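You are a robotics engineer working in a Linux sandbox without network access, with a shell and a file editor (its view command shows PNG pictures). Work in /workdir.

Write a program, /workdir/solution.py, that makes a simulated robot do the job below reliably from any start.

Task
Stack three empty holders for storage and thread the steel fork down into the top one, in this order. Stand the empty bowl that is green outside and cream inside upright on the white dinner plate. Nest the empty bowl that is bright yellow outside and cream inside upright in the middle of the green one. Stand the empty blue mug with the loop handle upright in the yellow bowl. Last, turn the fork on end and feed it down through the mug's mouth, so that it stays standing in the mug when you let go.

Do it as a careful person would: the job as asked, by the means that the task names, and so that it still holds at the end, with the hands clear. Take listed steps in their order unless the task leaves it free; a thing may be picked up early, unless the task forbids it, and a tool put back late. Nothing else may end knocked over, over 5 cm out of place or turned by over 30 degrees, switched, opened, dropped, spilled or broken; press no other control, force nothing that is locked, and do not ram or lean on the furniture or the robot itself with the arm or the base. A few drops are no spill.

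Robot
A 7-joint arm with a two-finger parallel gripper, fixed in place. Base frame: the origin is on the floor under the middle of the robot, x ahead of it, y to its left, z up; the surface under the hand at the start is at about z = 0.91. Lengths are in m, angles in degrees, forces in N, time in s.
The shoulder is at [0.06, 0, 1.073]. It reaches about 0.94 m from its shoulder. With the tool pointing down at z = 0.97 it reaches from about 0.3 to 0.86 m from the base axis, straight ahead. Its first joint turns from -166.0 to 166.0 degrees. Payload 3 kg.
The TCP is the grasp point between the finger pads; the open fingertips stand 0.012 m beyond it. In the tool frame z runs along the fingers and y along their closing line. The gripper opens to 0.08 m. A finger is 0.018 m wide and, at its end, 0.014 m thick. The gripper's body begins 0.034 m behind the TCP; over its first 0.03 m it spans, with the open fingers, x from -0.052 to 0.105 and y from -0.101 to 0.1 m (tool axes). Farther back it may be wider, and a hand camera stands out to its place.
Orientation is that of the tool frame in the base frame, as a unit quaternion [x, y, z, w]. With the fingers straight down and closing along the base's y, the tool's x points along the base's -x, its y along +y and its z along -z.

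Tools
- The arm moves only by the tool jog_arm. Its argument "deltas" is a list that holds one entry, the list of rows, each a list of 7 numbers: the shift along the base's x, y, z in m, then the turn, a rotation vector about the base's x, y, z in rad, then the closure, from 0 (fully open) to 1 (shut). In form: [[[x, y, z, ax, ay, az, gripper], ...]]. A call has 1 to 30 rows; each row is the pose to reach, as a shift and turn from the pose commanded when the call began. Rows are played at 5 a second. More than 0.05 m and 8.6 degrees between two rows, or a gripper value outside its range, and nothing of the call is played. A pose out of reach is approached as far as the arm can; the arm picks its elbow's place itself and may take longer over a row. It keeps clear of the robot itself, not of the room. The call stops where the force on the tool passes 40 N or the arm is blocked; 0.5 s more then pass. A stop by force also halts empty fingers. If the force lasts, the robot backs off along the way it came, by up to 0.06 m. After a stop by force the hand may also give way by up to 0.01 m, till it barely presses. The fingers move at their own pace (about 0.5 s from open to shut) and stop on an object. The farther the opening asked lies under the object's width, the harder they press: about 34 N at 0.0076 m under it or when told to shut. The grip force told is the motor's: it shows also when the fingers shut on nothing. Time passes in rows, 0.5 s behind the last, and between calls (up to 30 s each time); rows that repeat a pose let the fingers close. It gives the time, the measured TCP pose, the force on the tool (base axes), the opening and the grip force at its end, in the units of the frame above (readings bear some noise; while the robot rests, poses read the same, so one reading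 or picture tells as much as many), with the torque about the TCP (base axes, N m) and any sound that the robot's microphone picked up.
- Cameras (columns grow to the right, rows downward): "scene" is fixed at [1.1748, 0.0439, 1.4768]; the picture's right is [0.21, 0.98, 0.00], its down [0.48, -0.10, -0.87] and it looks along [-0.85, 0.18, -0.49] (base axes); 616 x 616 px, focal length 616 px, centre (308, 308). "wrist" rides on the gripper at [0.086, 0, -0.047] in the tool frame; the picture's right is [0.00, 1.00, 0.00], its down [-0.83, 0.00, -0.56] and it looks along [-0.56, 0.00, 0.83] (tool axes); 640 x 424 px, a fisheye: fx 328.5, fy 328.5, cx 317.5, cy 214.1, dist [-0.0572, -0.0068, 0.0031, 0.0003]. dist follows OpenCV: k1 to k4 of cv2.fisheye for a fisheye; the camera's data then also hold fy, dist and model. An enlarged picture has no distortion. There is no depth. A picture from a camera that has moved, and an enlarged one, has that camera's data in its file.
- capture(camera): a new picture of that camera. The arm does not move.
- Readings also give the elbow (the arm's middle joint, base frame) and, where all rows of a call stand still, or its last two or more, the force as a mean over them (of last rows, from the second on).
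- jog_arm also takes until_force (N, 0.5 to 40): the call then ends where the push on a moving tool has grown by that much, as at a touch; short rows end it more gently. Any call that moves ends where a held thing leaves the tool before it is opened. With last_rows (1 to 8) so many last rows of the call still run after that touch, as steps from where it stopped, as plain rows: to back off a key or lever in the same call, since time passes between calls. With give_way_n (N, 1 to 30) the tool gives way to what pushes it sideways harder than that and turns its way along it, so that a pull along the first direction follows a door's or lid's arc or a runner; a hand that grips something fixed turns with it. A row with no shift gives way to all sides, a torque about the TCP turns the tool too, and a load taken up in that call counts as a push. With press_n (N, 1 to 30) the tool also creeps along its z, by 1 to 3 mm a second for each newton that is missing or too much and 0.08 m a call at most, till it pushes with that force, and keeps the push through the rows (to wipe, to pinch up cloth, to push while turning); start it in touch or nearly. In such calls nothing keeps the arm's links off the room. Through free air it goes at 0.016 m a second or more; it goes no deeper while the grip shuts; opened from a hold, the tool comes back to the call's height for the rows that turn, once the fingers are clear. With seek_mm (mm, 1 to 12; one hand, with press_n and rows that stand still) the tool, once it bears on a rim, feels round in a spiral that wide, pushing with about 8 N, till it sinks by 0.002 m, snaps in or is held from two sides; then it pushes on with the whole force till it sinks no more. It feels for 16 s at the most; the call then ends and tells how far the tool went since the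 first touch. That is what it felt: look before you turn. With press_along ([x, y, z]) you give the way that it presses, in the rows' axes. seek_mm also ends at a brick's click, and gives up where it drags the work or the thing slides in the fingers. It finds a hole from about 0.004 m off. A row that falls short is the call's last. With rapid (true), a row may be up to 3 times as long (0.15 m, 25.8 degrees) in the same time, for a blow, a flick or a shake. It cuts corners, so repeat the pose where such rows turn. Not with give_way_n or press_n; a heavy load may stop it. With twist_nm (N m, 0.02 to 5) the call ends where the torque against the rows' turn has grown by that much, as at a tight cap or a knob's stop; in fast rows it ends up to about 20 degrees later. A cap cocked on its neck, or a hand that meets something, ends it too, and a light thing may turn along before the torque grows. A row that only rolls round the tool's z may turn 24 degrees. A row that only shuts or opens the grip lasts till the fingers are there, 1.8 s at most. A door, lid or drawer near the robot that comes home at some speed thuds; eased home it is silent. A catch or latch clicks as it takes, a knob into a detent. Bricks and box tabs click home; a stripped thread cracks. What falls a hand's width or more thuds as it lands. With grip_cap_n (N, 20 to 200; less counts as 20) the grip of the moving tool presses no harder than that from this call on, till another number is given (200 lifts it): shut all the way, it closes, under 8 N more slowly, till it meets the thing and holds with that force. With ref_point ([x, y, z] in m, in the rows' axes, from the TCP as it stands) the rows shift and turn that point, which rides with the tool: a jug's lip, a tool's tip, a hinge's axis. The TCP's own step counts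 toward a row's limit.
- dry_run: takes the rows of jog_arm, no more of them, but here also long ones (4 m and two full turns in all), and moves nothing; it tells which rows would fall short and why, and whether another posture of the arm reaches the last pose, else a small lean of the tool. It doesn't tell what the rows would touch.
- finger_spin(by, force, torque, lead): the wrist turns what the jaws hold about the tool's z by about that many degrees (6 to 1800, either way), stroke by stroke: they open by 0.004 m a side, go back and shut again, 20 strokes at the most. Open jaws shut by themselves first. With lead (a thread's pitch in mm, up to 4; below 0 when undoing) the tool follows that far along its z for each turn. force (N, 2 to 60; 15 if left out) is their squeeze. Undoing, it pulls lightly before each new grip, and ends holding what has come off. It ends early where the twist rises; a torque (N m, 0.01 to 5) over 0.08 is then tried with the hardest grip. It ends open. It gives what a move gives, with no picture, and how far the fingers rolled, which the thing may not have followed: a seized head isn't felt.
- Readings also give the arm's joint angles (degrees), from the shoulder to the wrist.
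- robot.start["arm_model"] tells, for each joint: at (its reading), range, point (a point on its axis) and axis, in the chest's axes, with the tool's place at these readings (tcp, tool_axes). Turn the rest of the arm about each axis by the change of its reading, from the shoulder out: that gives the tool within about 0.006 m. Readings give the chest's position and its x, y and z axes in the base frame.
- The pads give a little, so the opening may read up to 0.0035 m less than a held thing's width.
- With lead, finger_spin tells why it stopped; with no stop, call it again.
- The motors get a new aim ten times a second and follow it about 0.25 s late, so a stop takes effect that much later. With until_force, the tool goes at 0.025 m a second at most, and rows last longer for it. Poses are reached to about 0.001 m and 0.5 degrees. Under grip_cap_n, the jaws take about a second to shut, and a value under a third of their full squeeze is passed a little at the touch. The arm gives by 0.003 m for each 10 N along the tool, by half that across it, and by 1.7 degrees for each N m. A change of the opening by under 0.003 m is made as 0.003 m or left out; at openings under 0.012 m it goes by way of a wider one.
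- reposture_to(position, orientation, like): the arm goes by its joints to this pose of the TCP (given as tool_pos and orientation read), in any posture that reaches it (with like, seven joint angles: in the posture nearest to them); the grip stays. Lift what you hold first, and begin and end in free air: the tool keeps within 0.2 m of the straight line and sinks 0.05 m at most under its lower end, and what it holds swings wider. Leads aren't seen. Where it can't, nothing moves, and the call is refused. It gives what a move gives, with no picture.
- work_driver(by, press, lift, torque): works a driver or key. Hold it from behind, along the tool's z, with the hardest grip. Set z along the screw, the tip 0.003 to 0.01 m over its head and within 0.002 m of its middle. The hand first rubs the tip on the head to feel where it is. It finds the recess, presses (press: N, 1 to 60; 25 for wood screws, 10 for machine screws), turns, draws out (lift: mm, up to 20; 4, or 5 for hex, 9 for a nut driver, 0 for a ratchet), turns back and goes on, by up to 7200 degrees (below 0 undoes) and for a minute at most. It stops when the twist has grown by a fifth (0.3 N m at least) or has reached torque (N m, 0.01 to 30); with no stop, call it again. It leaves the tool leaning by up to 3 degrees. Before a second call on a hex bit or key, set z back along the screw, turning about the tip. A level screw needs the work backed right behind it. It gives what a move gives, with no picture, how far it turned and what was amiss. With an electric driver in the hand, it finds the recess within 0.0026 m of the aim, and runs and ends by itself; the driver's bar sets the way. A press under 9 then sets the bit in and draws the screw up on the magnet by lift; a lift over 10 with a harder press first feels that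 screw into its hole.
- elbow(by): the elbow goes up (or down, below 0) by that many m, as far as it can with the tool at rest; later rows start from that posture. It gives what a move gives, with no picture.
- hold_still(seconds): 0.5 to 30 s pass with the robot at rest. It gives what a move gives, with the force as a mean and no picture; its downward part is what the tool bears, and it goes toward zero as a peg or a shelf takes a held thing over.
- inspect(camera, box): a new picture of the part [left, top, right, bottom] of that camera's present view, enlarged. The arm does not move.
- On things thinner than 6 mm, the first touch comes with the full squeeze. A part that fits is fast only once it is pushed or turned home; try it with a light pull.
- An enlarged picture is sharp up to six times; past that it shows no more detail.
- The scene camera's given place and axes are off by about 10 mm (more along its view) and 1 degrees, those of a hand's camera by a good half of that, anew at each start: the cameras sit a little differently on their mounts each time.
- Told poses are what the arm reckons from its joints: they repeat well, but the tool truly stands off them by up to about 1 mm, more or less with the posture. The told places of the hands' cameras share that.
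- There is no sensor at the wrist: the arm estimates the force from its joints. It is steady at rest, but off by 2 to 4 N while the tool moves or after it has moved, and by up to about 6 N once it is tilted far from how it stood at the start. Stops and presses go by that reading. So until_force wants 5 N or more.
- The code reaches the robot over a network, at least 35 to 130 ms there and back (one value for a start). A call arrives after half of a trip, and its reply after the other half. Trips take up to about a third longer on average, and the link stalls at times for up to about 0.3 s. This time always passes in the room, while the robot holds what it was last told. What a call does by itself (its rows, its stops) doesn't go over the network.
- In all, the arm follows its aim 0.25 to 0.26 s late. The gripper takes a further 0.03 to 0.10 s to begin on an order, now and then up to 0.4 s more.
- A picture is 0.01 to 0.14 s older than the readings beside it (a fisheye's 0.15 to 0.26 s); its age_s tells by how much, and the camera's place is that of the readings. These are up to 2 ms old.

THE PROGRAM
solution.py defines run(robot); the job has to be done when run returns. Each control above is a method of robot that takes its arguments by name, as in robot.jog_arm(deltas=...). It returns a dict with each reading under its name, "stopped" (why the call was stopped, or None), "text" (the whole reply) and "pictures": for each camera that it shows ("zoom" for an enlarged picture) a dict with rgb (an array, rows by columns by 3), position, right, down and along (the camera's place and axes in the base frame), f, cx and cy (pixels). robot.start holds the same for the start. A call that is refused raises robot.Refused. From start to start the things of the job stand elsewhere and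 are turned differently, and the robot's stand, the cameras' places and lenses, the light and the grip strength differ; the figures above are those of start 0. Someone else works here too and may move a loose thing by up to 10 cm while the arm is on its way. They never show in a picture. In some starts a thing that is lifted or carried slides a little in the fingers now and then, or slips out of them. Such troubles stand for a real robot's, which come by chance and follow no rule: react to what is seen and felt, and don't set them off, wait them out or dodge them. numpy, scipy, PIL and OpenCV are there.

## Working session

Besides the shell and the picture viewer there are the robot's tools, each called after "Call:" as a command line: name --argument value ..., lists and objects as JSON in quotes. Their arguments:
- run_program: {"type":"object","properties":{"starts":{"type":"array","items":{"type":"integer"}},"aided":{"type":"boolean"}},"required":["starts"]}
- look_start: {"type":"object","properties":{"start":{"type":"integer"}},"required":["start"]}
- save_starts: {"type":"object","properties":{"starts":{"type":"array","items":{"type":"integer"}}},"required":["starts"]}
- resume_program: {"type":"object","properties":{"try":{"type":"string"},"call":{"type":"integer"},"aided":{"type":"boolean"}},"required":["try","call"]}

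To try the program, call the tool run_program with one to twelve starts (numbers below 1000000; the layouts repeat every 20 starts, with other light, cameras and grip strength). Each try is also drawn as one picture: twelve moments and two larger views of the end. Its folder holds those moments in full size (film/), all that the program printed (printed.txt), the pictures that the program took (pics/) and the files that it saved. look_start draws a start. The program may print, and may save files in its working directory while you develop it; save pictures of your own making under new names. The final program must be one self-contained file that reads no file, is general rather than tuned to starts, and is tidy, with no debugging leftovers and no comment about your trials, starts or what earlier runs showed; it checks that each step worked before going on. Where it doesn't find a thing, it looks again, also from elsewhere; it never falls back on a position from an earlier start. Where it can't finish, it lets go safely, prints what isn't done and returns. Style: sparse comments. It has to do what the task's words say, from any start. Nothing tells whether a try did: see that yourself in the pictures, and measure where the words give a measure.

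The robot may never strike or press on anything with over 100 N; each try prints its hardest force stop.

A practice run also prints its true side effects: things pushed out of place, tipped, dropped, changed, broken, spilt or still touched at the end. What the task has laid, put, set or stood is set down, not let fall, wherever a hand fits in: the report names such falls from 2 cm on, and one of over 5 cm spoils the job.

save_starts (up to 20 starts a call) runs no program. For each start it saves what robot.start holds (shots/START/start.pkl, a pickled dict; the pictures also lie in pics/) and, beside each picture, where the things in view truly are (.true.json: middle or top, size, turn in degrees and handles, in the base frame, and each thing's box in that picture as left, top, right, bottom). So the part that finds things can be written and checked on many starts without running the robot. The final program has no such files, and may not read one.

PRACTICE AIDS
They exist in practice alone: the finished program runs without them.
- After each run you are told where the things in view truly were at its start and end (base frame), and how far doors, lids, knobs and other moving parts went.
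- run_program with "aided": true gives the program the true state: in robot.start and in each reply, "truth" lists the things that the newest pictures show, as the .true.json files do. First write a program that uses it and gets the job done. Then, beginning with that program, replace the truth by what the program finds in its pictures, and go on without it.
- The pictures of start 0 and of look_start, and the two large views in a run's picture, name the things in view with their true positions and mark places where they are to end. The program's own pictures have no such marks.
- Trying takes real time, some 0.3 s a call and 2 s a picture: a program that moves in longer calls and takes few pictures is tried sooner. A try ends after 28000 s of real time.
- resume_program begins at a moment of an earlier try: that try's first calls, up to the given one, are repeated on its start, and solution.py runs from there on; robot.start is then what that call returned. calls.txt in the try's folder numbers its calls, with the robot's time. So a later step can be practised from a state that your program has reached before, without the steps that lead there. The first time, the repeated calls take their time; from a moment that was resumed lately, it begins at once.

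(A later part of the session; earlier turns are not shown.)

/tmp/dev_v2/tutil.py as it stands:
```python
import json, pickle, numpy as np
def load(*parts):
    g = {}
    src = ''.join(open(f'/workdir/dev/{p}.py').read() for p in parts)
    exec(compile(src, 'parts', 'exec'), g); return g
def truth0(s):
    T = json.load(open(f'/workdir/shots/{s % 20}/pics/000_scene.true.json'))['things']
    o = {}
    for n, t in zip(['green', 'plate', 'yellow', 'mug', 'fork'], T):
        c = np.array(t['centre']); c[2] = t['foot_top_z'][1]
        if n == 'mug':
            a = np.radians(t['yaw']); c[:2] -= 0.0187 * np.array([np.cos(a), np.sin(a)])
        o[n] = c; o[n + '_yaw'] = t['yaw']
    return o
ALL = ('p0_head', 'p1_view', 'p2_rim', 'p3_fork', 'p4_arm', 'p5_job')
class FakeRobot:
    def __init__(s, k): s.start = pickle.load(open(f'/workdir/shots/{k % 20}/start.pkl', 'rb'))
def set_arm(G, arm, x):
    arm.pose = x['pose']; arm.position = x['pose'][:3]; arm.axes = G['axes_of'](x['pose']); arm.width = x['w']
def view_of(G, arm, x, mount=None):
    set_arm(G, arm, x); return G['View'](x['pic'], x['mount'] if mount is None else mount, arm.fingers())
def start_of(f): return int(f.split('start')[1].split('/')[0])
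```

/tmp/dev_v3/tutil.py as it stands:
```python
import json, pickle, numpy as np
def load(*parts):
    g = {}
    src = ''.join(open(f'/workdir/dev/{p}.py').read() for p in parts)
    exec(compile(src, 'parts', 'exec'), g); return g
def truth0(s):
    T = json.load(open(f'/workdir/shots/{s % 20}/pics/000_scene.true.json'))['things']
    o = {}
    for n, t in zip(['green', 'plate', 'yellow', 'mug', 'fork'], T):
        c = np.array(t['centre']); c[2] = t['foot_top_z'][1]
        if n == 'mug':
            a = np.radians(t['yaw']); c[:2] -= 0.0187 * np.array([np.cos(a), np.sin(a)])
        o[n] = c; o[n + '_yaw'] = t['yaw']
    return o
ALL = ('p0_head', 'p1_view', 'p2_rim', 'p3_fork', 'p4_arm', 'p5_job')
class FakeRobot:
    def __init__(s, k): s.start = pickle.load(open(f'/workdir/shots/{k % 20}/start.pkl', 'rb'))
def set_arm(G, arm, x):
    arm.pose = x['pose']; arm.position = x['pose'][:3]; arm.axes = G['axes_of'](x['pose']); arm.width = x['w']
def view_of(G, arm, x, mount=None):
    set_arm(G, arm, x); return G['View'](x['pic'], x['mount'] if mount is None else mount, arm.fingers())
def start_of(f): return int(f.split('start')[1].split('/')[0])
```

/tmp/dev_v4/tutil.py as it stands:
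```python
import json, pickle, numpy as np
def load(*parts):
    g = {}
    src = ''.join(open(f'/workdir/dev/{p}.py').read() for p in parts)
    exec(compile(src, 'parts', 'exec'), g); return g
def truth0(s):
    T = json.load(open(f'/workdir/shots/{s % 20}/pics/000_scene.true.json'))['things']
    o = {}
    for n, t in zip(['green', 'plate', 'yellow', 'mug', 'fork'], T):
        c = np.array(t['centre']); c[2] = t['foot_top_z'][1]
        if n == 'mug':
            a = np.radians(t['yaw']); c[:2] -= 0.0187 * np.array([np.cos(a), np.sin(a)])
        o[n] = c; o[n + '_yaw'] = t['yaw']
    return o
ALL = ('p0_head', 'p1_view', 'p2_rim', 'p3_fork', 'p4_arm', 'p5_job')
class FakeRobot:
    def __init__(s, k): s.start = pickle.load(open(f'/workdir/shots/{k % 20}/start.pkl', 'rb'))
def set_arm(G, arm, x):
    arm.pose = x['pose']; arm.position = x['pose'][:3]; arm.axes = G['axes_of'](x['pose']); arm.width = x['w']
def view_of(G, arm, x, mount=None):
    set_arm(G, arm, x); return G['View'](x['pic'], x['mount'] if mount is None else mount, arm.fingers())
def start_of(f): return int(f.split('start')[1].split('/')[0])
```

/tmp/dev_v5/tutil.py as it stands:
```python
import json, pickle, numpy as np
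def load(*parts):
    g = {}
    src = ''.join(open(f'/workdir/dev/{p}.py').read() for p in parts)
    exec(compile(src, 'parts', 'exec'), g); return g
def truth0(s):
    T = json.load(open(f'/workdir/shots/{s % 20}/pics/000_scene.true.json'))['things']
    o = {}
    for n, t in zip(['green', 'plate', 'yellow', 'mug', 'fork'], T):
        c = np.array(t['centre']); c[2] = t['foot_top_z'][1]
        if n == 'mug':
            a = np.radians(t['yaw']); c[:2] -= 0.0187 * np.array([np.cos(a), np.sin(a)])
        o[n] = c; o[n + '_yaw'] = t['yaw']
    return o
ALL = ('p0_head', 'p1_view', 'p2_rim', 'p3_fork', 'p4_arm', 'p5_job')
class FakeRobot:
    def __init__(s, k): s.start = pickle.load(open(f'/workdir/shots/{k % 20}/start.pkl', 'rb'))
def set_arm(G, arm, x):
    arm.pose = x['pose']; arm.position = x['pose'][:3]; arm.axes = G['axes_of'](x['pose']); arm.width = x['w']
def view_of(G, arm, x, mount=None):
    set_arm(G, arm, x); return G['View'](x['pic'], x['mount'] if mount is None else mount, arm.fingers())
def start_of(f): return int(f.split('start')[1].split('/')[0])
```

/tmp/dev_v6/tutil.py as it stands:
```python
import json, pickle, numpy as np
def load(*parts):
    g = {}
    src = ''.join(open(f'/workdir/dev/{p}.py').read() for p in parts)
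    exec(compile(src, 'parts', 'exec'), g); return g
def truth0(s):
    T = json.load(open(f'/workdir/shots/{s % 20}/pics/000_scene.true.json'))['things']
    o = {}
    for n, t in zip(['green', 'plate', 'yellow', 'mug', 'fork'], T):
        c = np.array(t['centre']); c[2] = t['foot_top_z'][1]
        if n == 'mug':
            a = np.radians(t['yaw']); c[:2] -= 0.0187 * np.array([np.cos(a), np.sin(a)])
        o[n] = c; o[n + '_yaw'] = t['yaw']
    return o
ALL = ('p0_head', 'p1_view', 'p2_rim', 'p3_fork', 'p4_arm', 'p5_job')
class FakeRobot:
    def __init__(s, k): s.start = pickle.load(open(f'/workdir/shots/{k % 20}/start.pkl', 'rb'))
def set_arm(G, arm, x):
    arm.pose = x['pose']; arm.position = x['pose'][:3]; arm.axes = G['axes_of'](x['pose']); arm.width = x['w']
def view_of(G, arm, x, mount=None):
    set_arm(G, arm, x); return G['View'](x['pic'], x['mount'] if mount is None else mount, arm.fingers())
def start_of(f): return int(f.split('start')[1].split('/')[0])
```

```bash
cd /workdir && cat dev/p1_view.py dev/p3_fork.py; cat dev/sum.py
```

```text
class View:
    """A picture, with its camera's model and the colour maps drawn from it."""

    def __init__(self, picture, mount=(0.0,) * 6, screens=()):
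        self.rgb = np.asarray(picture["rgb"])
        self.focal = np.array([picture["f"], picture.get("fy", picture["f"])])
        self.middle = np.array([picture["cx"], picture["cy"]])
        self.lens = picture["dist"] if picture.get("model") == "fisheye" else None
        axes = np.column_stack([picture["right"], picture["down"], picture["along"]])
        self.told = np.array(picture["position"], float), Rotation.from_matrix(axes).as_matrix()
        self.screens = tuple(screens)
        self.correct(mount)

    def correct(self, mount):
        position, axes = self.told
        self.position = position + axes @ mount[:3]
        self.axes = axes @ Rotation.from_rotvec(mount[3:]).as_matrix()
        self.__dict__.pop("sight", None)

    def without(self, *screens):
        """The same view, blind where these clouds of points cover it."""
        view = copy(self)
        view.screens += screens
        view.__dict__.pop("sight", None)
        return view

    def pixels(self, points):
        d = (points - self.position) @ self.axes
        if self.lens is None:
            scale = 1 / np.maximum(d[..., 2], 1e-4)
        else:
            r = np.hypot(d[..., 0], d[..., 1]) + 1e-12
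            t = np.minimum(np.arctan2(r, d[..., 2]), 1.5)
            scale = t * np.polyval([*self.lens[::-1], 1], t * t) / r
        return d[..., :2] * scale[..., None] * self.focal + self.middle

    @staticmethod
    def read(image, pixels):
        flat = np.clip(pixels, -9, 9000).reshape(-1, 2).astype(np.float32)
        count = len(flat)
        flat = np.pad(flat, ((0, -count % 1024), (0, 0))).reshape(-1, 1024, 2)
        values = cv2.remap(image, flat, None, cv2.INTER_LINEAR, borderMode=cv2.BORDER_CONSTANT)
        return values.reshape(-1)[:count].reshape(pixels.shape[:-1])

    def sample(self, image, points):
        """Values of a map at points in space, and whether each is in sight."""
        pixels = np.concatenate([self.pixels(part) for part in np.array_split(points, points.size // 200000 + 1)])
        return self.read(image, pixels), self.read(self.sight, pixels) > 0.99

    @cached_property
    def sight(self):
        mask = np.ones(self.rgb.shape[:2], np.uint8)
        if self.lens is not None:
            black = (cv2.blur(self.rgb, (5, 5)).max(2) < 14).astype(np.uint8)
            labels = cv2.connectedComponents(black)[1]
            corners = labels[[0, 0, -1, -1], [0, -1, 0, -1]]
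            mask[np.isin(labels, corners[corners > 0])] = 0
        for points in self.screens:
            cv2.fillConvexPoly(mask, cv2.convexHull(self.pixels(points).clip(-2000, 2000).astype(np.int32)), 0)
        return cv2.erode(mask, disc(5), borderValue=1).astype(np.float32)

    @cached_property
    def balanced(self):
        """Colours scaled so that the common grey of the picture is 1."""
        rgb = self.rgb.astype(np.float32) + 1
        top, low = rgb.max(2), rgb.min(2)
        grey = (top - low < 0.25 * top) & (top > 70) & (top < 250)
        pool = rgb[grey] if grey.sum() > 2000 else rgb.reshape(-1, 3)
        return rgb / (np.median(pool / pool.mean(1, keepdims=True), 0) * np.median(pool.mean(1)))

    @cached_property
    def light(self):
        return np.log(self.balanced.mean(2) + 0.05)

    @property
    def chroma(self):
        r, g, b = cv2.split(self.balanced)
        return {"green": g - 0.7 * r - 0.3 * b - np.maximum(b - g, 0),
                "yellow": (r + g) / 2 - b - 2 * np.maximum(g - 1.05 * r, 0) - 2 * np.maximum(r - 1.25 * g, 0),
                "mug": b - (r + g) / 2 - np.maximum(g - b, 0) - 0.5 * np.maximum(g - r, 0)}

    @cached_property
    def tint(self):
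        """For each thing, how surely a pixel has its colour."""
        top = self.balanced.max(2) + 0.08
        limits = {"green": (0.12, 0.28), "yellow": (0.30, 0.50), "mug": (0.24, 0.38)}
        return {name: ramp(chroma / top, *limits[name]) for name, chroma in self.chroma.items()}

    @cached_property
    def hue(self):
        """For each thing, how far a pixel leans towards its colour."""
        top = self.balanced.max(2) + 0.4
        return {name: chroma / top for name, chroma in self.chroma.items()}

    def rising(self, name):
        """A map that steps up outwards across a thing's rim."""
        return -0.6 * self.light if name == "plate" else self.hue[name] - 0.12 * self.light

    @cached_property
    def slope(self):
        smooth = cv2.GaussianBlur(self.light, (0, 0), 0.8)
        return cv2.Sobel(smooth, -1, 1, 0) / 8, cv2.Sobel(smooth, -1, 0, 1) / 8

    @cached_property
    def busy(self):
        return ramp(np.hypot(*self.slope), 0.015, 0.04)

    @cached_property
    def clutter(self):
        """Where the picture shows something bulky in place of the bare counter."""
        marks = (((self.busy > 0.3) | (self.vivid > 0.22)) * self.sight).astype(np.uint8)
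        marks = cv2.morphologyEx(marks, cv2.MORPH_CLOSE, disc(7))
        return cv2.blur(cv2.morphologyEx(marks, cv2.MORPH_OPEN, disc(7)).astype(np.float32), (7, 7))

    @cached_property
    def vivid(self):
        smooth = cv2.GaussianBlur(self.balanced, (0, 0), 1.0)
        return (smooth.max(2) - smooth.min(2)) / (smooth.max(2) + 0.08)


def mean_seen(values, seen, least=0.5):
    return (values * seen).sum(-1) / np.maximum(seen.sum(-1), least * seen.shape[-1])


class Front(namedtuple("Front", "inward distance")):
    """The counter's front edge."""

    def inland(self, points):
        return points @ self.inward - self.distance


def find_front(views, things):
    """The clearest straight edge at the counter's height between the robot and these things."""
    turns, distances = combinations(np.arange(-120, 120, 1.0), np.arange(0, 0.7, 0.005)).T
    keep = (things @ heading(turns).T > distances + 0.01).all(0)
    turns, distances = turns[keep, None], distances[keep, None, None]
    points = distances * heading(turns) + np.linspace(-0.5, 0.5, 40)[:, None] * heading(turns + 90) + COUNTER * UP
    steps, looks = 0, 0.5
    for view in views:
        (inner, seen), (outer, also) = (view.sample(view.light, points + k * heading(turns)) for k in (0.005, -0.005))
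        steps, looks = steps + ramp(np.abs(inner - outer), 0.03, 0.15) * seen * also, looks + seen * also
    k = (steps / looks).mean(1).argmax()
    return Front(heading(turns[k, 0]), distances[k, 0, 0])


def map_clutter(views, known, front):
    """A function that tells how far points are from the bulky things on the counter, but for the known ones."""
    cell = 0.01
    span, levels = np.arange(-1.1, 1.1, cell), COUNTER + cell * np.arange(-1, 20)
    feet = combinations(span, span, [0]).reshape(len(span), len(span), 3)
    on_counter = front.inland(feet) > 0.03
    points = feet[on_counter][:, None] + np.maximum(levels, COUNTER + cell)[:, None] * UP
    marks, looks = 0, 0.2
    for view in views:
        clutter, seen = view.sample(view.without(*known).clutter, points)
        marks, looks = marks + clutter, looks + seen
    filled = np.zeros((*on_counter.shape, len(levels)), bool)
    filled[on_counter] = np.logical_and.accumulate(marks / looks > 0.66, -1) & (levels < COUNTER + 0.145)
    gaps = distance_transform_edt(~filled, cell)
    return RegularGridInterpolator((span, span, levels), gaps - cell / 2, bounds_error=False, fill_value=1.0)


def vessel_score(view, name, centres):
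    """How well a coloured wall with a pale inside fits at each of these rim centres."""
    shape, tint = SHAPES[name], view.tint[name]
    c, radius = centres[:, None], shape.profile[0][0]
    facing = bearing(view.position - centres)[:, None]
    near = heading(facing + np.arange(-60, 61, 20))
    wall, shown = [], []
    for (r0, d0), (r1, d1) in zip(shape.profile[:3], shape.profile[1:4]):
        points = c + near * (r0 + r1) / 2 - UP * (d0 + d1) / 2
        value, seen = view.sample(tint, points)
        outward = unit(near * (d1 - d0) - UP * (r0 - r1))
        wall.append(value)
        shown.append(seen & ((unit(view.position - points) * outward).sum(-1) > 0.05))
    inside = view.sample(tint, c + 0.75 * radius * heading(facing + np.arange(0, 360, 30)))[0]
    beside = view.sample(tint, c + 1.25 * radius * heading(facing + np.arange(90, 271, 30)))[0]
    return mean_seen(np.hstack(wall), np.hstack(shown), 0.3) - 1.5 * inside.mean(1) - beside.mean(1)


def spot(view, name, level=None):
    """Roughly where a slanting view shows a coloured vessel, or None."""
    centres = grid([0, 0], 0.92, 0.01, level or COUNTER + height(name)).reshape(-1, 3)
    centres = centres[within_reach(centres) & (view.read(view.sight, view.pixels(centres)) > 0)]
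    if not len(centres):
        return None
    scores = vessel_score(view, name, centres)
    return centres[scores.argmax()] if scores.max() > 0.5 else None


# The fork as it lies: distance from its middle towards the tines, half width, height
FORK = np.array([(-0.0975, 0.0020, 0.0020), (-0.094, 0.0048, 0.0022), (-0.088, 0.0053, 0.0025), (-0.060, 0.0050, 0.0045),
                 (-0.040, 0.0045, 0.0060), (-0.020, 0.0035, 0.0085), (0.000, 0.0025, 0.0115), (0.012, 0.0021, 0.0130),
                 (0.020, 0.0040, 0.0120), (0.030, 0.0085, 0.0090), (0.040, 0.0113, 0.0050), (0.050, 0.0123, 0.0025),
                 (0.060, 0.0123, 0.0035), (0.075, 0.0117, 0.0085), (0.0975, 0.0107, 0.0205)])
TIP = np.array([FORK[-1, 0], 0.0, FORK[-1, 2]])
Placing = namedtuple("Placing", "origin axes score")


def fork_edge(along):
    return np.column_stack([np.interp(along, FORK[:, 0], FORK[:, k]) for k in range(3)])


FORK_SIDE = fork_edge(np.r_[-0.0975, -0.096, np.arange(-0.094, 0.01, 0.004), np.arange(0.012, 0.098, 0.002)])
OUTLINE = np.vstack([FORK_SIDE[::-1], FORK_SIDE * [1, -1, 1]])
SLOT = np.vstack([fork_edge(np.arange(0.096, 0.05, -0.004)) * [1, 0, 1] - [0, 0.0022, 0],
                  combinations([0.049], np.linspace(-0.0016, 0.0016, 10), [0.0025]),
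                  fork_edge(np.arange(0.052, 0.097, 0.004)) * [1, 0, 1] + [0, 0.0022, 0]])
COMB = np.vstack([OUTLINE, *(SLOT + [0, side, 0] for side in (-0.007, 0, 0.007))])
FLANK = np.vstack([(-0.112, 0.004, 0.002), fork_edge(np.linspace(-0.097, 0.097, 20)) + [0, 0.012, 0], (0.112, 0.006, 0.02)])


def along_edges(view, outlines):
    """How well each outline runs along edges of the picture."""
    pixels = view.pixels(outlines)
    tx, ty = np.moveaxis(unit(np.gradient(pixels, axis=1)), -1, 0)
    gx, gy = (view.read(part, pixels) for part in view.slope)
    edge = np.maximum(np.abs(gx * ty - gy * tx) - np.abs(gx * tx + gy * ty), 0)
    return mean_seen(edge / (edge + 0.02), view.read(view.sight, pixels) > 0.99, 0.4)


def best_outline(views, origins, axes, costs, outline):
    """Of these places for the fork, the one that fits all the views best."""
    scores = np.min([along_edges(view, origins[:, None] + outline @ axes.transpose(0, 2, 1)) for view in views], 0)
    k = (scores - costs).argmax()
    return Placing(origins[k], axes[k], scores[k])


def fit_fork(views, fork, stages, pivot=(0, 0, 0), stiffness=0.0, outline=OUTLINE):
    """Refine a fork's place; a stage has the (range, step) of shifts along (mm) and turns about its axes."""
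    for stage in stages:
        spans = (stage.get(key, (0, 1)) for key in ("x", "y", "z", "roll", "pitch", "yaw"))
        moves = combinations(*(np.arange(-half, half + step / 2, step) for half, step in spans))
        axes = fork.axes @ Rotation.from_rotvec(moves[:, 3:], degrees=True).as_matrix()
        origins = fork.origin + (pivot + moves[:, :3] / 1000) @ fork.axes.T - axes @ pivot
        fork = best_outline(views, origins, axes, stiffness * np.abs(moves).sum(1), outline)
    return fork


def fit_lying_fork(view, front, fork):
    """The best fit near this place, scored by its edges and by bare counter that is alike on both sides."""
    stages = [dict(x=(18, 3), y=(8, 1), yaw=(6, 1)), dict(x=(3, 0.5), y=(1, 0.3), yaw=(1, 0.25))]
    flipped = Placing(fork.origin, fork.axes * [-1, -1, 1], 0)
    origin, axes, edges = max((fit_fork([view], f, stages) for f in (fork, flipped)), key=lambda f: f.score)
    flanks = origin + np.array([FLANK, FLANK * [1, -1, 1]]) @ axes.T
    (light, seen), (busy, _) = view.sample(view.light, flanks), view.sample(view.busy, flanks)
    seen &= front.inland(flanks) > 0.01
    marks = mean_seen(np.abs(light[0] - light[1]), seen.all(0), 0.1) + mean_seen(busy.ravel(), seen.ravel(), 0.1)
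    return Placing(origin, axes, edges * view.sample(view.light, origin + OUTLINE @ axes.T)[1].mean() - marks)


def fit_standing_fork(views, mug):
    """The best fit for the handle of a fork that leans in this mug."""
    side, lean, offset = combinations(np.arange(0, 360, 2.0), np.arange(18, 42, 1.5), [-0.012, 0, 0.012]).T
    axes = Rotation.from_euler("ZY", np.column_stack([side, 90 + lean]), degrees=True).as_matrix()
    tips = mug.centre - MUG_DEPTH * mug.normal - 0.026 * heading(side) + offset[:, None] * heading(side + 90)
    handle = OUTLINE[OUTLINE[:, 0] < 0.005]
    origins = tips - axes @ [TIP[0], 0, 0.01]
    end_on = sum((unit(origins - view.position) * axes[..., 0]).sum(1) > 0.88 for view in views)
    stages = [dict(y=(4, 1), z=(6, 1.5), pitch=(4, 1), yaw=(3, 1)), dict(x=(8, 4), y=(1, 0.5), z=(1, 0.5), yaw=(1, 0.5))]
    return fit_fork(views, best_outline(views, origins, axes, end_on, handle), stages, outline=handle)


def fork_candidates(views, front, around, half, count=4):
    """Places on the counter where a grey strip of the fork's size has bare ground all round it."""
    cell = 0.002
    points = grid(around, half + 0.14, cell, COUNTER + 0.007).astype(np.float32)
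    steel = marked = weight = 0
    for view in views:
        busy, seen = view.sample(view.busy, points)
        coloured = ramp(view.sample(view.vivid, points)[0], 0.2, 0.3)
        share = seen / ((points - np.float32(view.position)) ** 2).sum(-1) ** 2
        steel += share * cv2.dilate(busy, disc(2)) * (1 - cv2.dilate(coloured, disc(2)))
        marked += share * np.maximum(busy, coloured)
        weight += share
    steel, marked = steel / (weight + 1e-6), marked / (weight + 1e-6)
    usable = (steel > 0.4) & (cv2.blur(marked, (25, 25)) < 0.7) & within_reach(points) & (front.inland(points) > 0.01)
    centres = points[70:-70:2, 70:-70:2][usable[70:-70:2, 70:-70:2]]
    if not len(centres):
        return []
    shaft, head = np.arange(-0.09, 0.03, 0.012), np.arange(0.04, 0.095, 0.012)
    flank = np.vstack([combinations(shaft[:-1], [0.014, 0.021]), combinations(head, [0.024])])
    ends = combinations([-0.125, -0.115, 0.115, 0.125], [-0.004, 0, 0.004])

    def cover(image, part, turned):
        spots = (centres[:, None, :2] + part @ turned[:2, :2].T - points[0, 0, :2]) / cell
        return View.read(image, spots[..., ::-1]).mean(1)

    turns = Rotation.from_rotvec(np.arange(0, 360, 4)[:, None] * UP, degrees=True).as_matrix()
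    scores = np.array([np.minimum(cover(steel, combinations(shaft, [0]), t),
                                  cover(steel, combinations(head, [-0.009, 0, 0.009]), t))
                       - cover(marked, flank, t) - cover(marked, flank * [1, -1], t) - cover(marked, ends, t)
                       for t in turns])
    found = []
    while len(found) < count and scores.max() > 0.2:
        i, j = np.unravel_index(scores.argmax(), scores.shape)
        found.append(Placing(np.r_[centres[j, :2], COUNTER], turns[i], scores[i, j]))
        scores[:, np.linalg.norm(centres - centres[j], axis=1) < 0.05] = 0
    return found


def find_fork(view, front, around, half):
    fits = [fit_lying_fork(view, front, fork) for fork in fork_candidates([view], front, around, half)]
    return max((fork for fork in fits if fork.score > 0.35), key=lambda fork: fork.score, default=None)


def likeliest_fork(views, front):
    def worth(fork):
        nearest = sorted(views, key=lambda view: np.linalg.norm(view.position - fork.origin))
        return np.mean(sorted(fit_lying_fork(view, front, fork).score for view in nearest[:4])[-2:]) + 0.3 * fork.score

    return max(fork_candidates(views, front, 0.3 * front.inward, 0.72, count=10), key=worth, default=None)


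import sys, glob, re
for f in sorted(glob.glob(f'/workdir/runs/{sys.argv[1]}_*/trace.txt'), key=lambda f: int(f.split('start')[1].split('/')[0])):
    L = open(f).read().splitlines(); print('==', f.split('/')[3])
    for i, l in enumerate(L):
        if 'held thing left' in l:
            prev = [x for x in L[:i] if re.match(r' *\d+ +[\d.]+ \w', x)][-1]
            nxt = [x.strip() for x in L[i:i + 8] if '~' in x]
            print('  SLIP after', ' '.join(prev.split()[:3] + prev.split('yaw')[1].split()[1:2]), 'row', re.search(r'row (\d+)', l)[1], re.findall(r'at (\[.*?\])', l), nxt)
        elif re.match(r' +[!?]', l) or ('raised' in l and 'slipped' not in l) or l.startswith('Not') or re.search(r'aim.*/(\d\d|[5-9]) e', l): print('  ', ' '.join(l.split())[:170])
```

Call:
run_program --starts '[335,355,375,395,415,435]' --aided true

```text
start 335: the program ran to its end; ended at 280 s after 128 calls; force stops 0; side effects: none; picture: runs/050_start335/film.png
truly, at the start (base frame, m): cereal bowl middle [0.424, 0.632, 0.944], turned -64.0 degrees; dinner plate middle [0.528, 0.394, 0.922], turned -45.0 degrees; cereal bowl middle [0.669, 0.104, 0.944], turned 133.0 degrees; mug middle [0.262, 0.512, 0.957], turned -35.0 degrees; fork middle [0.21, 0.783, 0.921], turned 141.0 degrees
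truly, at the end (base frame, m): cereal bowl middle [0.531, 0.395, 0.95], turned -68.0 degrees; dinner plate middle [0.528, 0.394, 0.922], turned -45.0 degrees; cereal bowl middle [0.528, 0.395, 0.975], turned 127.0 degrees; mug middle [0.538, 0.388, 1.001], turned -35.0 degrees; fork middle [0.549, 0.391, 1.042], turned 162.0 degrees
Trying again: the green bowl is no longer where it was
cpu 33

start 355: the program ran to its end; ended at 384 s after 174 calls; force stops 0; side effects: none; picture: runs/050_start355/film.png
truly, at the start (base frame, m): cereal bowl middle [0.424, 0.632, 0.944], turned -64.0 degrees; dinner plate middle [0.528, 0.394, 0.922], turned -45.0 degrees; cereal bowl middle [0.669, 0.103, 0.944], turned 133.0 degrees; mug middle [0.262, 0.512, 0.957], turned -35.0 degrees; fork middle [0.21, 0.783, 0.921], turned 141.0 degrees
truly, at the end (base frame, m): cereal bowl middle [0.529, 0.395, 0.95], turned -68.0 degrees; dinner plate middle [0.528, 0.394, 0.922], turned -45.0 degrees; cereal bowl middle [0.526, 0.396, 0.975], turned 128.0 degrees; mug middle [0.535, 0.387, 1.001], turned -37.0 degrees; fork middle [0.491, 0.383, 1.037], turned 28.0 degrees
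truly, parts that move: top worktop unit drawer slides from 0 (shut) to 475 (open) mm: 0 at the start, 0 to 0 on the way, 0 at the end; left pan cupboard door turns from 0 (shut) to 108 (open) degrees: 0 at the start, 0 to 0 on the way, 0 at the end
Trying again: the mug is no longer where it was; Trying again: stopped in row 3: the force on the tool change; Trying again: stopped in row 3: the force on the tool change; Trying again: stopped in row 3: the force on the tool change; Trying again: stopped in row 3: the force on the tool change; Trying again: the fingers missed the fork
cpu 38

start 375: the program ran to its end; ended at 263 s after 124 calls; force stops 0; side effects: none; picture: runs/050_start375/film.png
truly, at the start (base frame, m): cereal bowl middle [0.424, 0.632, 0.944], turned -64.0 degrees; dinner plate middle [0.528, 0.394, 0.922], turned -45.0 degrees; cereal bowl middle [0.669, 0.103, 0.944], turned 133.0 degrees; mug middle [0.262, 0.512, 0.957], turned -35.0 degrees; fork middle [0.21, 0.783, 0.921], turned 141.0 degrees
truly, at the end (base frame, m): cereal bowl middle [0.529, 0.394, 0.95], turned -68.0 degrees; dinner plate middle [0.528, 0.394, 0.922], turned -45.0 degrees; cereal bowl middle [0.526, 0.393, 0.975], turned 127.0 degrees; mug middle [0.536, 0.384, 1.001], turned -32.0 degrees; fork middle [0.493, 0.378, 1.037], turned 35.0 degrees
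truly, parts that move: top worktop unit drawer slides from 0 (shut) to 475 (open) mm: 0 at the start, 0 to 0 on the way, 0 at the end; second worktop unit drawer slides from 0 (shut) to 475 (open) mm: 0 at the start, 0 to 0 on the way, 0 at the end
Trying again: the fork is no longer where it was
cpu 33

start 395: the program ran to its end; ended at 252 s after 117 calls; force stops 0; side effects: none; picture: runs/050_start395/film.png
truly, at the start (base frame, m): cereal bowl middle [0.424, 0.632, 0.944], turned -64.0 degrees; dinner plate middle [0.528, 0.394, 0.922], turned -45.0 degrees; cereal bowl middle [0.669, 0.103, 0.944], turned 133.0 degrees; mug middle [0.262, 0.512, 0.957], turned -35.0 degrees; fork middle [0.21, 0.783, 0.921], turned 141.0 degrees
truly, at the end (base frame, m): cereal bowl middle [0.53, 0.393, 0.95], turned -69.0 degrees; dinner plate middle [0.528, 0.394, 0.922], turned -45.0 degrees; cereal bowl middle [0.528, 0.392, 0.975], turned 128.0 degrees; mug middle [0.538, 0.385, 1.001], turned -34.0 degrees; fork middle [0.55, 0.389, 1.042], turned 160.0 degrees
truly, parts that move: top worktop unit drawer slides from 0 (shut) to 475 (open) mm: 0 at the start, 0 to 0 on the way, 0 at the end; second worktop unit drawer slides from 0 (shut) to 475 (open) mm: 0 at the start, 0 to 0 on the way, 0 at the end; left pan cupboard door turns from 0 (shut) to 108 (open) degrees: 0 at the start, 0 to 0 on the way, 0 at the end

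cpu 31

start 415: the program ran to its end; ended at 277 s after 127 calls; force stops 0; side effects: none; picture: runs/050_start415/film.png
truly, at the start (base frame, m): cereal bowl middle [0.424, 0.632, 0.944], turned -64.0 degrees; dinner plate middle [0.528, 0.394, 0.922], turned -45.0 degrees; cereal bowl middle [0.669, 0.104, 0.944], turned 133.0 degrees; mug middle [0.262, 0.512, 0.957], turned -35.0 degrees; fork middle [0.21, 0.783, 0.921], turned 141.0 degrees
truly, at the end (base frame, m): cereal bowl middle [0.528, 0.395, 0.95], turned -88.0 degrees; dinner plate middle [0.528, 0.394, 0.922], turned -45.0 degrees; cereal bowl middle [0.526, 0.394, 0.975], turned 127.0 degrees; mug middle [0.536, 0.387, 1.001], turned -36.0 degrees; fork middle [0.547, 0.394, 1.041], turned 174.0 degrees
truly, parts that move: top worktop unit drawer slides from 0 (shut) to 475 (open) mm: 0 at the start, 0 to 0 on the way, 0 at the end; second worktop unit drawer slides from 0 (shut) to 475 (open) mm: 0 at the start, 0 to 0 on the way, 0 at the end; left pan cupboard door turns from 0 (shut) to 108 (open) degrees: 0 at the start, 0 to 0 on the way, 0 at the end
Trying again: the green bowl is no longer where it was
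cpu 33

start 435: the program ran to its end; ended at 260 s after 117 calls; force stops 0; side effects: none; picture: runs/050_start435/film.png
truly, at the start (base frame, m): cereal bowl middle [0.424, 0.632, 0.944], turned -64.0 degrees; dinner plate middle [0.528, 0.394, 0.922], turned -45.0 degrees; cereal bowl middle [0.669, 0.103, 0.944], turned 133.0 degrees; mug middle [0.262, 0.512, 0.957], turned -35.0 degrees; fork middle [0.21, 0.783, 0.921], turned 141.0 degrees
truly, at the end (base frame, m): cereal bowl middle [0.528, 0.396, 0.95], turned -82.0 degrees; dinner plate middle [0.528, 0.394, 0.922], turned -45.0 degrees; cereal bowl middle [0.525, 0.396, 0.975], turned 127.0 degrees; mug middle [0.536, 0.391, 1.001], turned -34.0 degrees; fork middle [0.548, 0.393, 1.042], turned 156.0 degrees
truly, parts that move: top worktop unit drawer slides from 0 (shut) to 475 (open) mm: 0 at the start, 0 to 0 on the way, 0 at the end; second worktop unit drawer slides from 0 (shut) to 475 (open) mm: 0 at the start, 0 to 0 on the way, 0 at the end; left pan cupboard door turns from 0 (shut) to 108 (open) degrees: 0 at the start, 0 to 0 on the way, 0 at the end

cpu 32
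```

```bash
cd /workdir && for s in 335 355 375 395 415 435; do echo == $s; grep -nE "plan_fork|pick_fork|cost|! call|\? call|~ " runs/050_start$s/trace.txt | tail -32 | cut -c1-190; done
```

```text
== 335
3:      ~ green moved [-0.049 -0.02   0.   ] tilt 0
31:      cost 2.84 extra 2.50
32: 85  178.2 plan_fork ([1.0, 35.0, 0.0, -0.05], 2.84) w 0.0197 yaw 117 
33:      cost 2.79 extra 2.15
34: 85  178.2 plan_fork ([1.0, 28.0, 0.0, 0.065], 2.79) w 0.0197 yaw 117 
35: 93  204.7 pick_fork  w 0.0227 yaw -118  fork sc 0.46 hold [-64.   0. -16.] ang 28.2 e [-3.  2. -0.] yaw -0 tilt 0/0 |
39:      ~ fork moved [ 0.017 -0.132  0.   ] tilt 0
41:102  225.1 plan_fork ([1.0, 30.0, 0.0, -0.045], 0.01) w 0.0327 yaw 72 
42:109  240.5 pick_fork  w 0.0089 yaw 67  fork sc 0.66 hold [31.  0. 37.] ang 30.1 e [-1. -3. -0.] yaw -0 tilt 0/0 |
50:      ~ fork moved [-0.001 -0.002 -0.009] tilt 60
== 355
44: 93  199.2 plan_fork ([-1.0, 0.0, 0.0, -0.065], 3.52) w 0.0317 yaw -103 
45:      ! call 98 stop stopped in row 3: the force on the tool changed by as much as was asked; the commanded pos at [0.2601, 0.7445, 0.9468] F [-3.8, -3.2, 5.0] w 0.0317
46: 98  216.9 pick_fork raised Blocked("stopped in row 3: the force on the tool changed by as much as was asked; the commanded pose now lies on the row's line, as far along as the tool got")
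51:      cost 3.68 extra 2.43
52:102  222.0 plan_fork ([1.0, 35.0, 0.0, -0.05], 3.68) w 0.0317 yaw 67 
53:      cost 3.39 extra 2.15
54:102  222.0 plan_fork ([1.0, 28.0, 0.0, -0.065], 3.39) w 0.0317 yaw 67 
55:      ! call 107 stop stopped in row 3: the force on the tool changed by as much as was asked; the commanded pos at [0.2627, 0.7435, 0.9553] F [-0.9, 0.0, 0.7] w 0.0317
56:107  240.2 pick_fork raised Blocked("stopped in row 3: the force on the tool changed by as much as was asked; the commanded pose now lies on the row's line, as far along as the tool got")
61:      cost 4.60 extra 2.52
62:111  244.8 plan_fork ([1.0, 35.0, 0.0, -0.05], 4.6) w 0.0317 yaw -103 
63:      cost 3.57 extra 3.32
64:111  244.8 plan_fork ([1.0, 28.0, 0.0, 0.0], 3.57) w 0.0317 yaw -103 
65:      ! call 115 stop stopped in row 3: the force on the tool changed by as much as was asked; the commanded pos at [0.2087, 0.7843, 0.9529] F [-2.3, -0.5, -0.1] w 0.0317
66:115  255.3 pick_fork raised Blocked("stopped in row 3: the force on the tool changed by as much as was asked; the commanded pose now lies on the row's line, as far along as the tool got")
71:      cost 4.58 extra 2.50
72:119  260.1 plan_fork ([1.0, 35.0, 0.0, -0.05], 4.58) w 0.0317 yaw -102 
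73:      cost 3.70 extra 3.50
74:119  260.1 plan_fork ([-1.0, 0.0, 11.0, -0.005], 3.7) w 0.0317 yaw -102 
75:127  283.1 pick_fork raised Blocked('the fingers missed the fork')
79:      ~ fork moved [0.003 0.005 0.   ] tilt 0
81:      cost 5.17 extra 2.98
82:132  290.6 plan_fork ([1.0, 35.0, 0.0, -0.05], 5.17) w 0.0199 yaw 67 
83:      cost 3.36 extra 2.65
84:132  290.6 plan_fork ([1.0, 28.0, 0.0, 0.065], 3.36) w 0.0199 yaw 67 
85:140  314.4 pick_fork  w 0.0227 yaw -114  fork sc 0.42 hold [-66.  -0. -16.] ang 28.0 e [-2.  4. -0.] yaw -0 tilt 0/0 |
86:      cost 0.73 extra 0.53
90:      ~ fork moved [ 0.041 -0.173  0.   ] tilt 0
92:149  335.1 plan_fork ([1.0, 30.0, 0.0, -0.045], 0.0) w 0.0325 yaw 73 
93:156  350.1 pick_fork  w 0.0086 yaw 69  fork sc 0.67 hold [30.  0. 37.] ang 30.1 e [ 1. -2. -0.] yaw 0 tilt 0/0 |
100:      ? call 169 short at [  0.516   0.407   1.137 202.137 -38.723  -0.289] goal [  0.526   0.411   1.152 202.125 -38.887  -0.389] joints [  31.   55.   24.   24.   -3.  138. -152.] row 
102:      ~ fork moved [-0.006 -0.014 -0.015] tilt 52
== 375
26:      cost 3.99 extra 3.62
27: 75  155.4 plan_fork ([1.0, 35.0, 0.0, -0.05], 3.99) w 0.0194 yaw 118 
28:      cost 2.50 extra 2.02
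29: 75  155.4 plan_fork ([1.0, 28.0, 0.0, 0.065], 2.5) w 0.0194 yaw 118 
30:      ~ fork moved [ 0.059 -0.015  0.   ] tilt 0
31: 79  171.6 pick_fork raised Trouble('the fork is no longer where it was')
35:      ~ fork moved [ 0.018 -0.005  0.   ] tilt 0
37:      cost 1.13 extra 1.12
38: 83  176.1 plan_fork ([1.0, 35.0, 0.0, -0.05], 1.13) w 0.0424 yaw -103 
39:      cost 1.43 extra 1.42
40: 83  176.1 plan_fork ([1.0, 28.0, 0.0, -0.065], 1.43) w 0.0424 yaw -103 
41: 90  191.6 pick_fork  w 0.0097 yaw -102  fork sc 0.57 hold [50.  0. 45.] ang 28.0 e [-1.  1. -0.] yaw 0 tilt 0/0 |
45:      ~ fork moved [ 0.071 -0.067  0.   ] tilt 0
47: 99  215.1 plan_fork ([1.0, 35.0, 0.0, -0.05], 0.15) w 0.0197 yaw 133 
48:106  230.1 pick_fork  w 0.0089 yaw 134  fork sc 0.71 hold [31.  0. 42.] ang 35.3 e [ 1.  4. -0.] yaw 0 tilt 0/0 |
56:      ~ fork moved [-0.004 -0.008 -0.014] tilt 54
== 395
26:      cost 3.12 extra 2.73
27: 75  161.5 plan_fork ([1.0, 35.0, 0.0, -0.05], 3.12) w 0.02 yaw 118 
28:      cost 3.07 extra 2.58
29: 75  161.5 plan_fork ([1.0, 28.0, 0.0, 0.065], 3.07) w 0.02 yaw 118 
30: 83  186.0 pick_fork  w 0.0226 yaw -117  fork sc 0.46 hold [-65.  -0. -16.] ang 28.0 e [ 0.  4. -0.] yaw 1 tilt 0/0 |
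34:      ~ fork moved [ 0.018 -0.133  0.   ] tilt 0
36: 91  200.3 plan_fork ([1.0, 30.0, 0.0, -0.045], 0.0) w 0.0326 yaw -72 
37: 98  215.4 pick_fork  w 0.0089 yaw -68  fork sc 0.67 hold [31. -0. 37.] ang 30.0 e [ 3.  2. -0.] yaw 0 tilt 0/0 |
45:      ~ fork moved [ 0.     0.002 -0.008] tilt 60
== 415
3:      ~ green moved [-0.074 -0.022  0.   ] tilt 0
31:      cost 3.86 extra 3.51
32: 84  180.4 plan_fork ([1.0, 35.0, 0.0, -0.05], 3.86) w 0.0198 yaw 118 
33:      cost 2.86 extra 2.18
34: 84  180.4 plan_fork ([1.0, 28.0, 0.0, 0.065], 2.86) w 0.0198 yaw 118 
35: 92  205.0 pick_fork  w 0.0226 yaw -117  fork sc 0.49 hold [-65.  -0. -16.] ang 27.9 e [-2.  4. -0.] yaw 1 tilt 0/0 |
39:      ~ fork moved [ 0.018 -0.129  0.   ] tilt 0
41:101  225.3 plan_fork ([1.0, 30.0, 0.0, -0.045], 0.01) w 0.0327 yaw 73 
42:108  240.8 pick_fork  w 0.0087 yaw 65  fork sc 0.63 hold [31.  0. 37.] ang 30.1 e [-1. -1. -0.] yaw 0 tilt 0/0 |
50:      ~ fork moved [-0.004  0.    -0.007] tilt 61
== 435
26:      cost 3.67 extra 3.30
27: 74  159.9 plan_fork ([1.0, 35.0, 0.0, -0.05], 3.67) w 0.0198 yaw 118 
28:      cost 3.52 extra 2.96
29: 74  159.9 plan_fork ([1.0, 28.0, 0.0, 0.065], 3.52) w 0.0198 yaw 118 
30: 82  185.0 pick_fork  w 0.0226 yaw -117  fork sc 0.41 hold [-65.  -0. -17.] ang 28.0 e [-1.  4. -0.] yaw 1 tilt 0/0 |
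34:      ~ fork moved [ 0.019 -0.13   0.   ] tilt 0
36: 91  205.8 plan_fork ([1.0, 30.0, 0.0, -0.045], 0.01) w 0.0326 yaw 72 
37: 98  221.4 pick_fork  w 0.0088 yaw 65  fork sc 0.70 hold [32. -0. 36.] ang 30.0 e [-0. -3. -0.] yaw 0 tilt 0/0 |
45:      ~ fork moved [-0.002 -0.002 -0.009] tilt 60
```

```bash
cd /workdir/dev && cat t51.py && sed -n 24,50p ../runs/050_start355/trace.txt | cut -c1-200
```

```text
import sys, glob, json; sys.path.insert(0, '/workdir/dev')
from tutil import *
from PIL import Image
G = load(*ALL); globals().update(G)
def pics(run):
    out=[]
    for f in sorted(glob.glob(f'/workdir/runs/{run}/pics/*_wrist.png'))[1:]:
        p=json.load(open(f[:-3]+'json')); p['rgb']=np.array(Image.open(f).convert('RGB')); out.append(p)
    return out
CAM=np.array([[0,1,0],[-0.83,0,-0.56],[-0.56,0,0.83]]).T
def view(j,p,w=0.08):
    v=View(p); a=j.arm; a.axes=Rotation.from_matrix(v.told[1]@np.linalg.inv(CAM)).as_matrix(); a.position=v.told[0]-a.axes@EYE; a.width=w
    return View(p,j.mount,a.fingers())
def survey(run):
    j=Job(FakeRobot(start_of(run+'/'))); P=pics(run)
    V=[view(j,p) for p in P if p['position'][2]>1.27][:12]
    n=next(k for k,p in enumerate(P) if p['position'][2]<1.27); V=V[:n]
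    j.take_stock(V); return j,V,P
if __name__=='__main__':
  ims=[]
  for run in sys.argv[1:]:
    j,V,P=survey(run); print(run,len(V),j.fork and np.round(j.fork.origin,3),j.front)
    Q=grid([0.35,0.7],0.35,0.002,COUNTER+0.04)[::-1,::-1]
    acc=0;w=1e-9
    for v in V:
        k=v.sample(v.light,Q)[1]/((Q-v.position)**2).sum(-1)**6
        acc=acc+np.stack([v.sample(v.rgb[...,c].astype(np.float32),Q)[0] for c in range(3)],-1)*k[...,None]; w=w+k
    top=(acc/w[...,None]).astype(np.uint8)
    H=sum((j.clutter(Q+(h-0.04)*UP)<0.001).astype(int) for h in np.arange(0.01,0.15,0.01))
    im=cv2.applyColorMap((H*18).clip(0,255).astype(np.uint8),cv2.COLORMAP_TURBO)[...,::-1]
    row=[np.where(H[...,None]>0,0.6*im+0.4*top,top).astype(np.uint8)]
    c=np.array([0.346,0.856,0.95]); near=sorted(V,key=lambda v:np.linalg.norm(v.position-c))[:3]
    for v in near:
        m=v.pixels(c).astype(int); a=np.pad(v.rgb,((90,90),(90,90),(0,0))); b=np.pad(v.clutter,90)
        sl=np.s_[max(m[1],0):max(m[1],0)+176,max(m[0],0):max(m[0],0)+176]
        t=np.vstack([a[sl],(np.dstack([b[sl]]*3)*255).astype(np.uint8)]); row.append(cv2.resize(t,(176,row[0].shape[0])))
    ims.append(np.hstack(row))
  cv2.imwrite('/tmp/b.png',np.vstack(ims)[...,::-1])
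 73  156.3 check_hold  w 0.0048 yaw 147  mug sup 0.00 tilt 1/2 e [-0. -1.  2.] h 0 |
 73  156.3 aim  w 0.0048 yaw 147  mug sup 0.00 tilt 1/2 e [-0. -1.  2.] h 0 | yellow sup 1.00 tilt 0/0 e [-1.  2.  0.] |
 76  163.6 check_hold  w 0.0048 yaw 147  mug sup 0.00 tilt 1/2 e [-0. -2.  2.] h 0 |
 82  170.1 glance [0.56  0.37  1.048] w 0.0197 yaw 150 
 82  170.1 check True w 0.0197 yaw 150  mug sup 1.00 tilt 7/5 e [-1. -3.  5.] h -0 |
 82  170.1 fork_stands False w 0.0197 yaw 150  mug sup 1.00 tilt 7/5 e [-1. -3.  5.] h -0 | yellow sup 0.84 tilt 0/0 e [-0.  1.  0.] |
 84  175.8 seek_fork  w 0.0197 yaw 118  fork sc 0.65 e [-3.  2. -0.] yaw -0 tilt 0/0 |
      cost 2.83 extra 2.47
 84  175.8 plan_fork ([1.0, 35.0, 0.0, -0.05], 2.83) w 0.0197 yaw 118 
      cost 2.79 extra 2.47
 84  175.8 plan_fork ([1.0, 28.0, 0.0, -0.065], 2.79) w 0.0197 yaw 118 
      ! call 89 stop stopped in row 3: the force on the tool changed by as much as was asked; the commanded pos at [0.2618, 0.7445, 0.9555] F [-0.8, -1.2, 0.3] w 0.0317
 89  194.8 pick_fork raised Blocked("stopped in row 3: the force on the tool changed by as much as was asked; the commanded pose now lies on the row's line, as far along as the tool got")
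Trying again: stopped in row 3: the force on the tool changed by as much as was asked; the commanded pose now lies on the row's line, as far along as the tool got
 91  197.3 put_back  w 0.0317 yaw -107 
 91  197.3 fork_stands False w 0.0317 yaw -107  mug sup 1.00 tilt 7/5 e [-1. -3.  5.] h -0 | yellow sup 0.84 tilt 0/0 e [-0.  1.  0.] |
 93  199.2 seek_fork  w 0.0317 yaw -103  fork sc 0.63 e [-1.  4. -0.] yaw 0 tilt 0/0 |
      cost 3.58 extra 2.51
 93  199.2 plan_fork ([1.0, 35.0, 0.0, -0.05], 3.58) w 0.0317 yaw -103 
      cost 3.52 extra 3.33
 93  199.2 plan_fork ([-1.0, 0.0, 0.0, -0.065], 3.52) w 0.0317 yaw -103 
      ! call 98 stop stopped in row 3: the force on the tool changed by as much as was asked; the commanded pos at [0.2601, 0.7445, 0.9468] F [-3.8, -3.2, 5.0] w 0.0317
 98  216.9 pick_fork raised Blocked("stopped in row 3: the force on the tool changed by as much as was asked; the commanded pose now lies on the row's line, as far along as the tool got")
Trying again: stopped in row 3: the force on the tool changed by as much as was asked; the commanded pose now lies on the row's line, as far along as the tool got
100  219.5 put_back  w 0.0317 yaw 70 
100  219.5 fork_stands False w 0.0317 yaw 70  mug sup 1.00 tilt 7/5 e [-1. -3.  5.] h -0 | yellow sup 0.84 tilt 0/0 e [-0.  1.  0.] |
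102  222.0 seek_fork  w 0.0317 yaw 67  fork sc 0.66 e [ 1. -1. -0.] yaw 1 tilt 0/0 |
```

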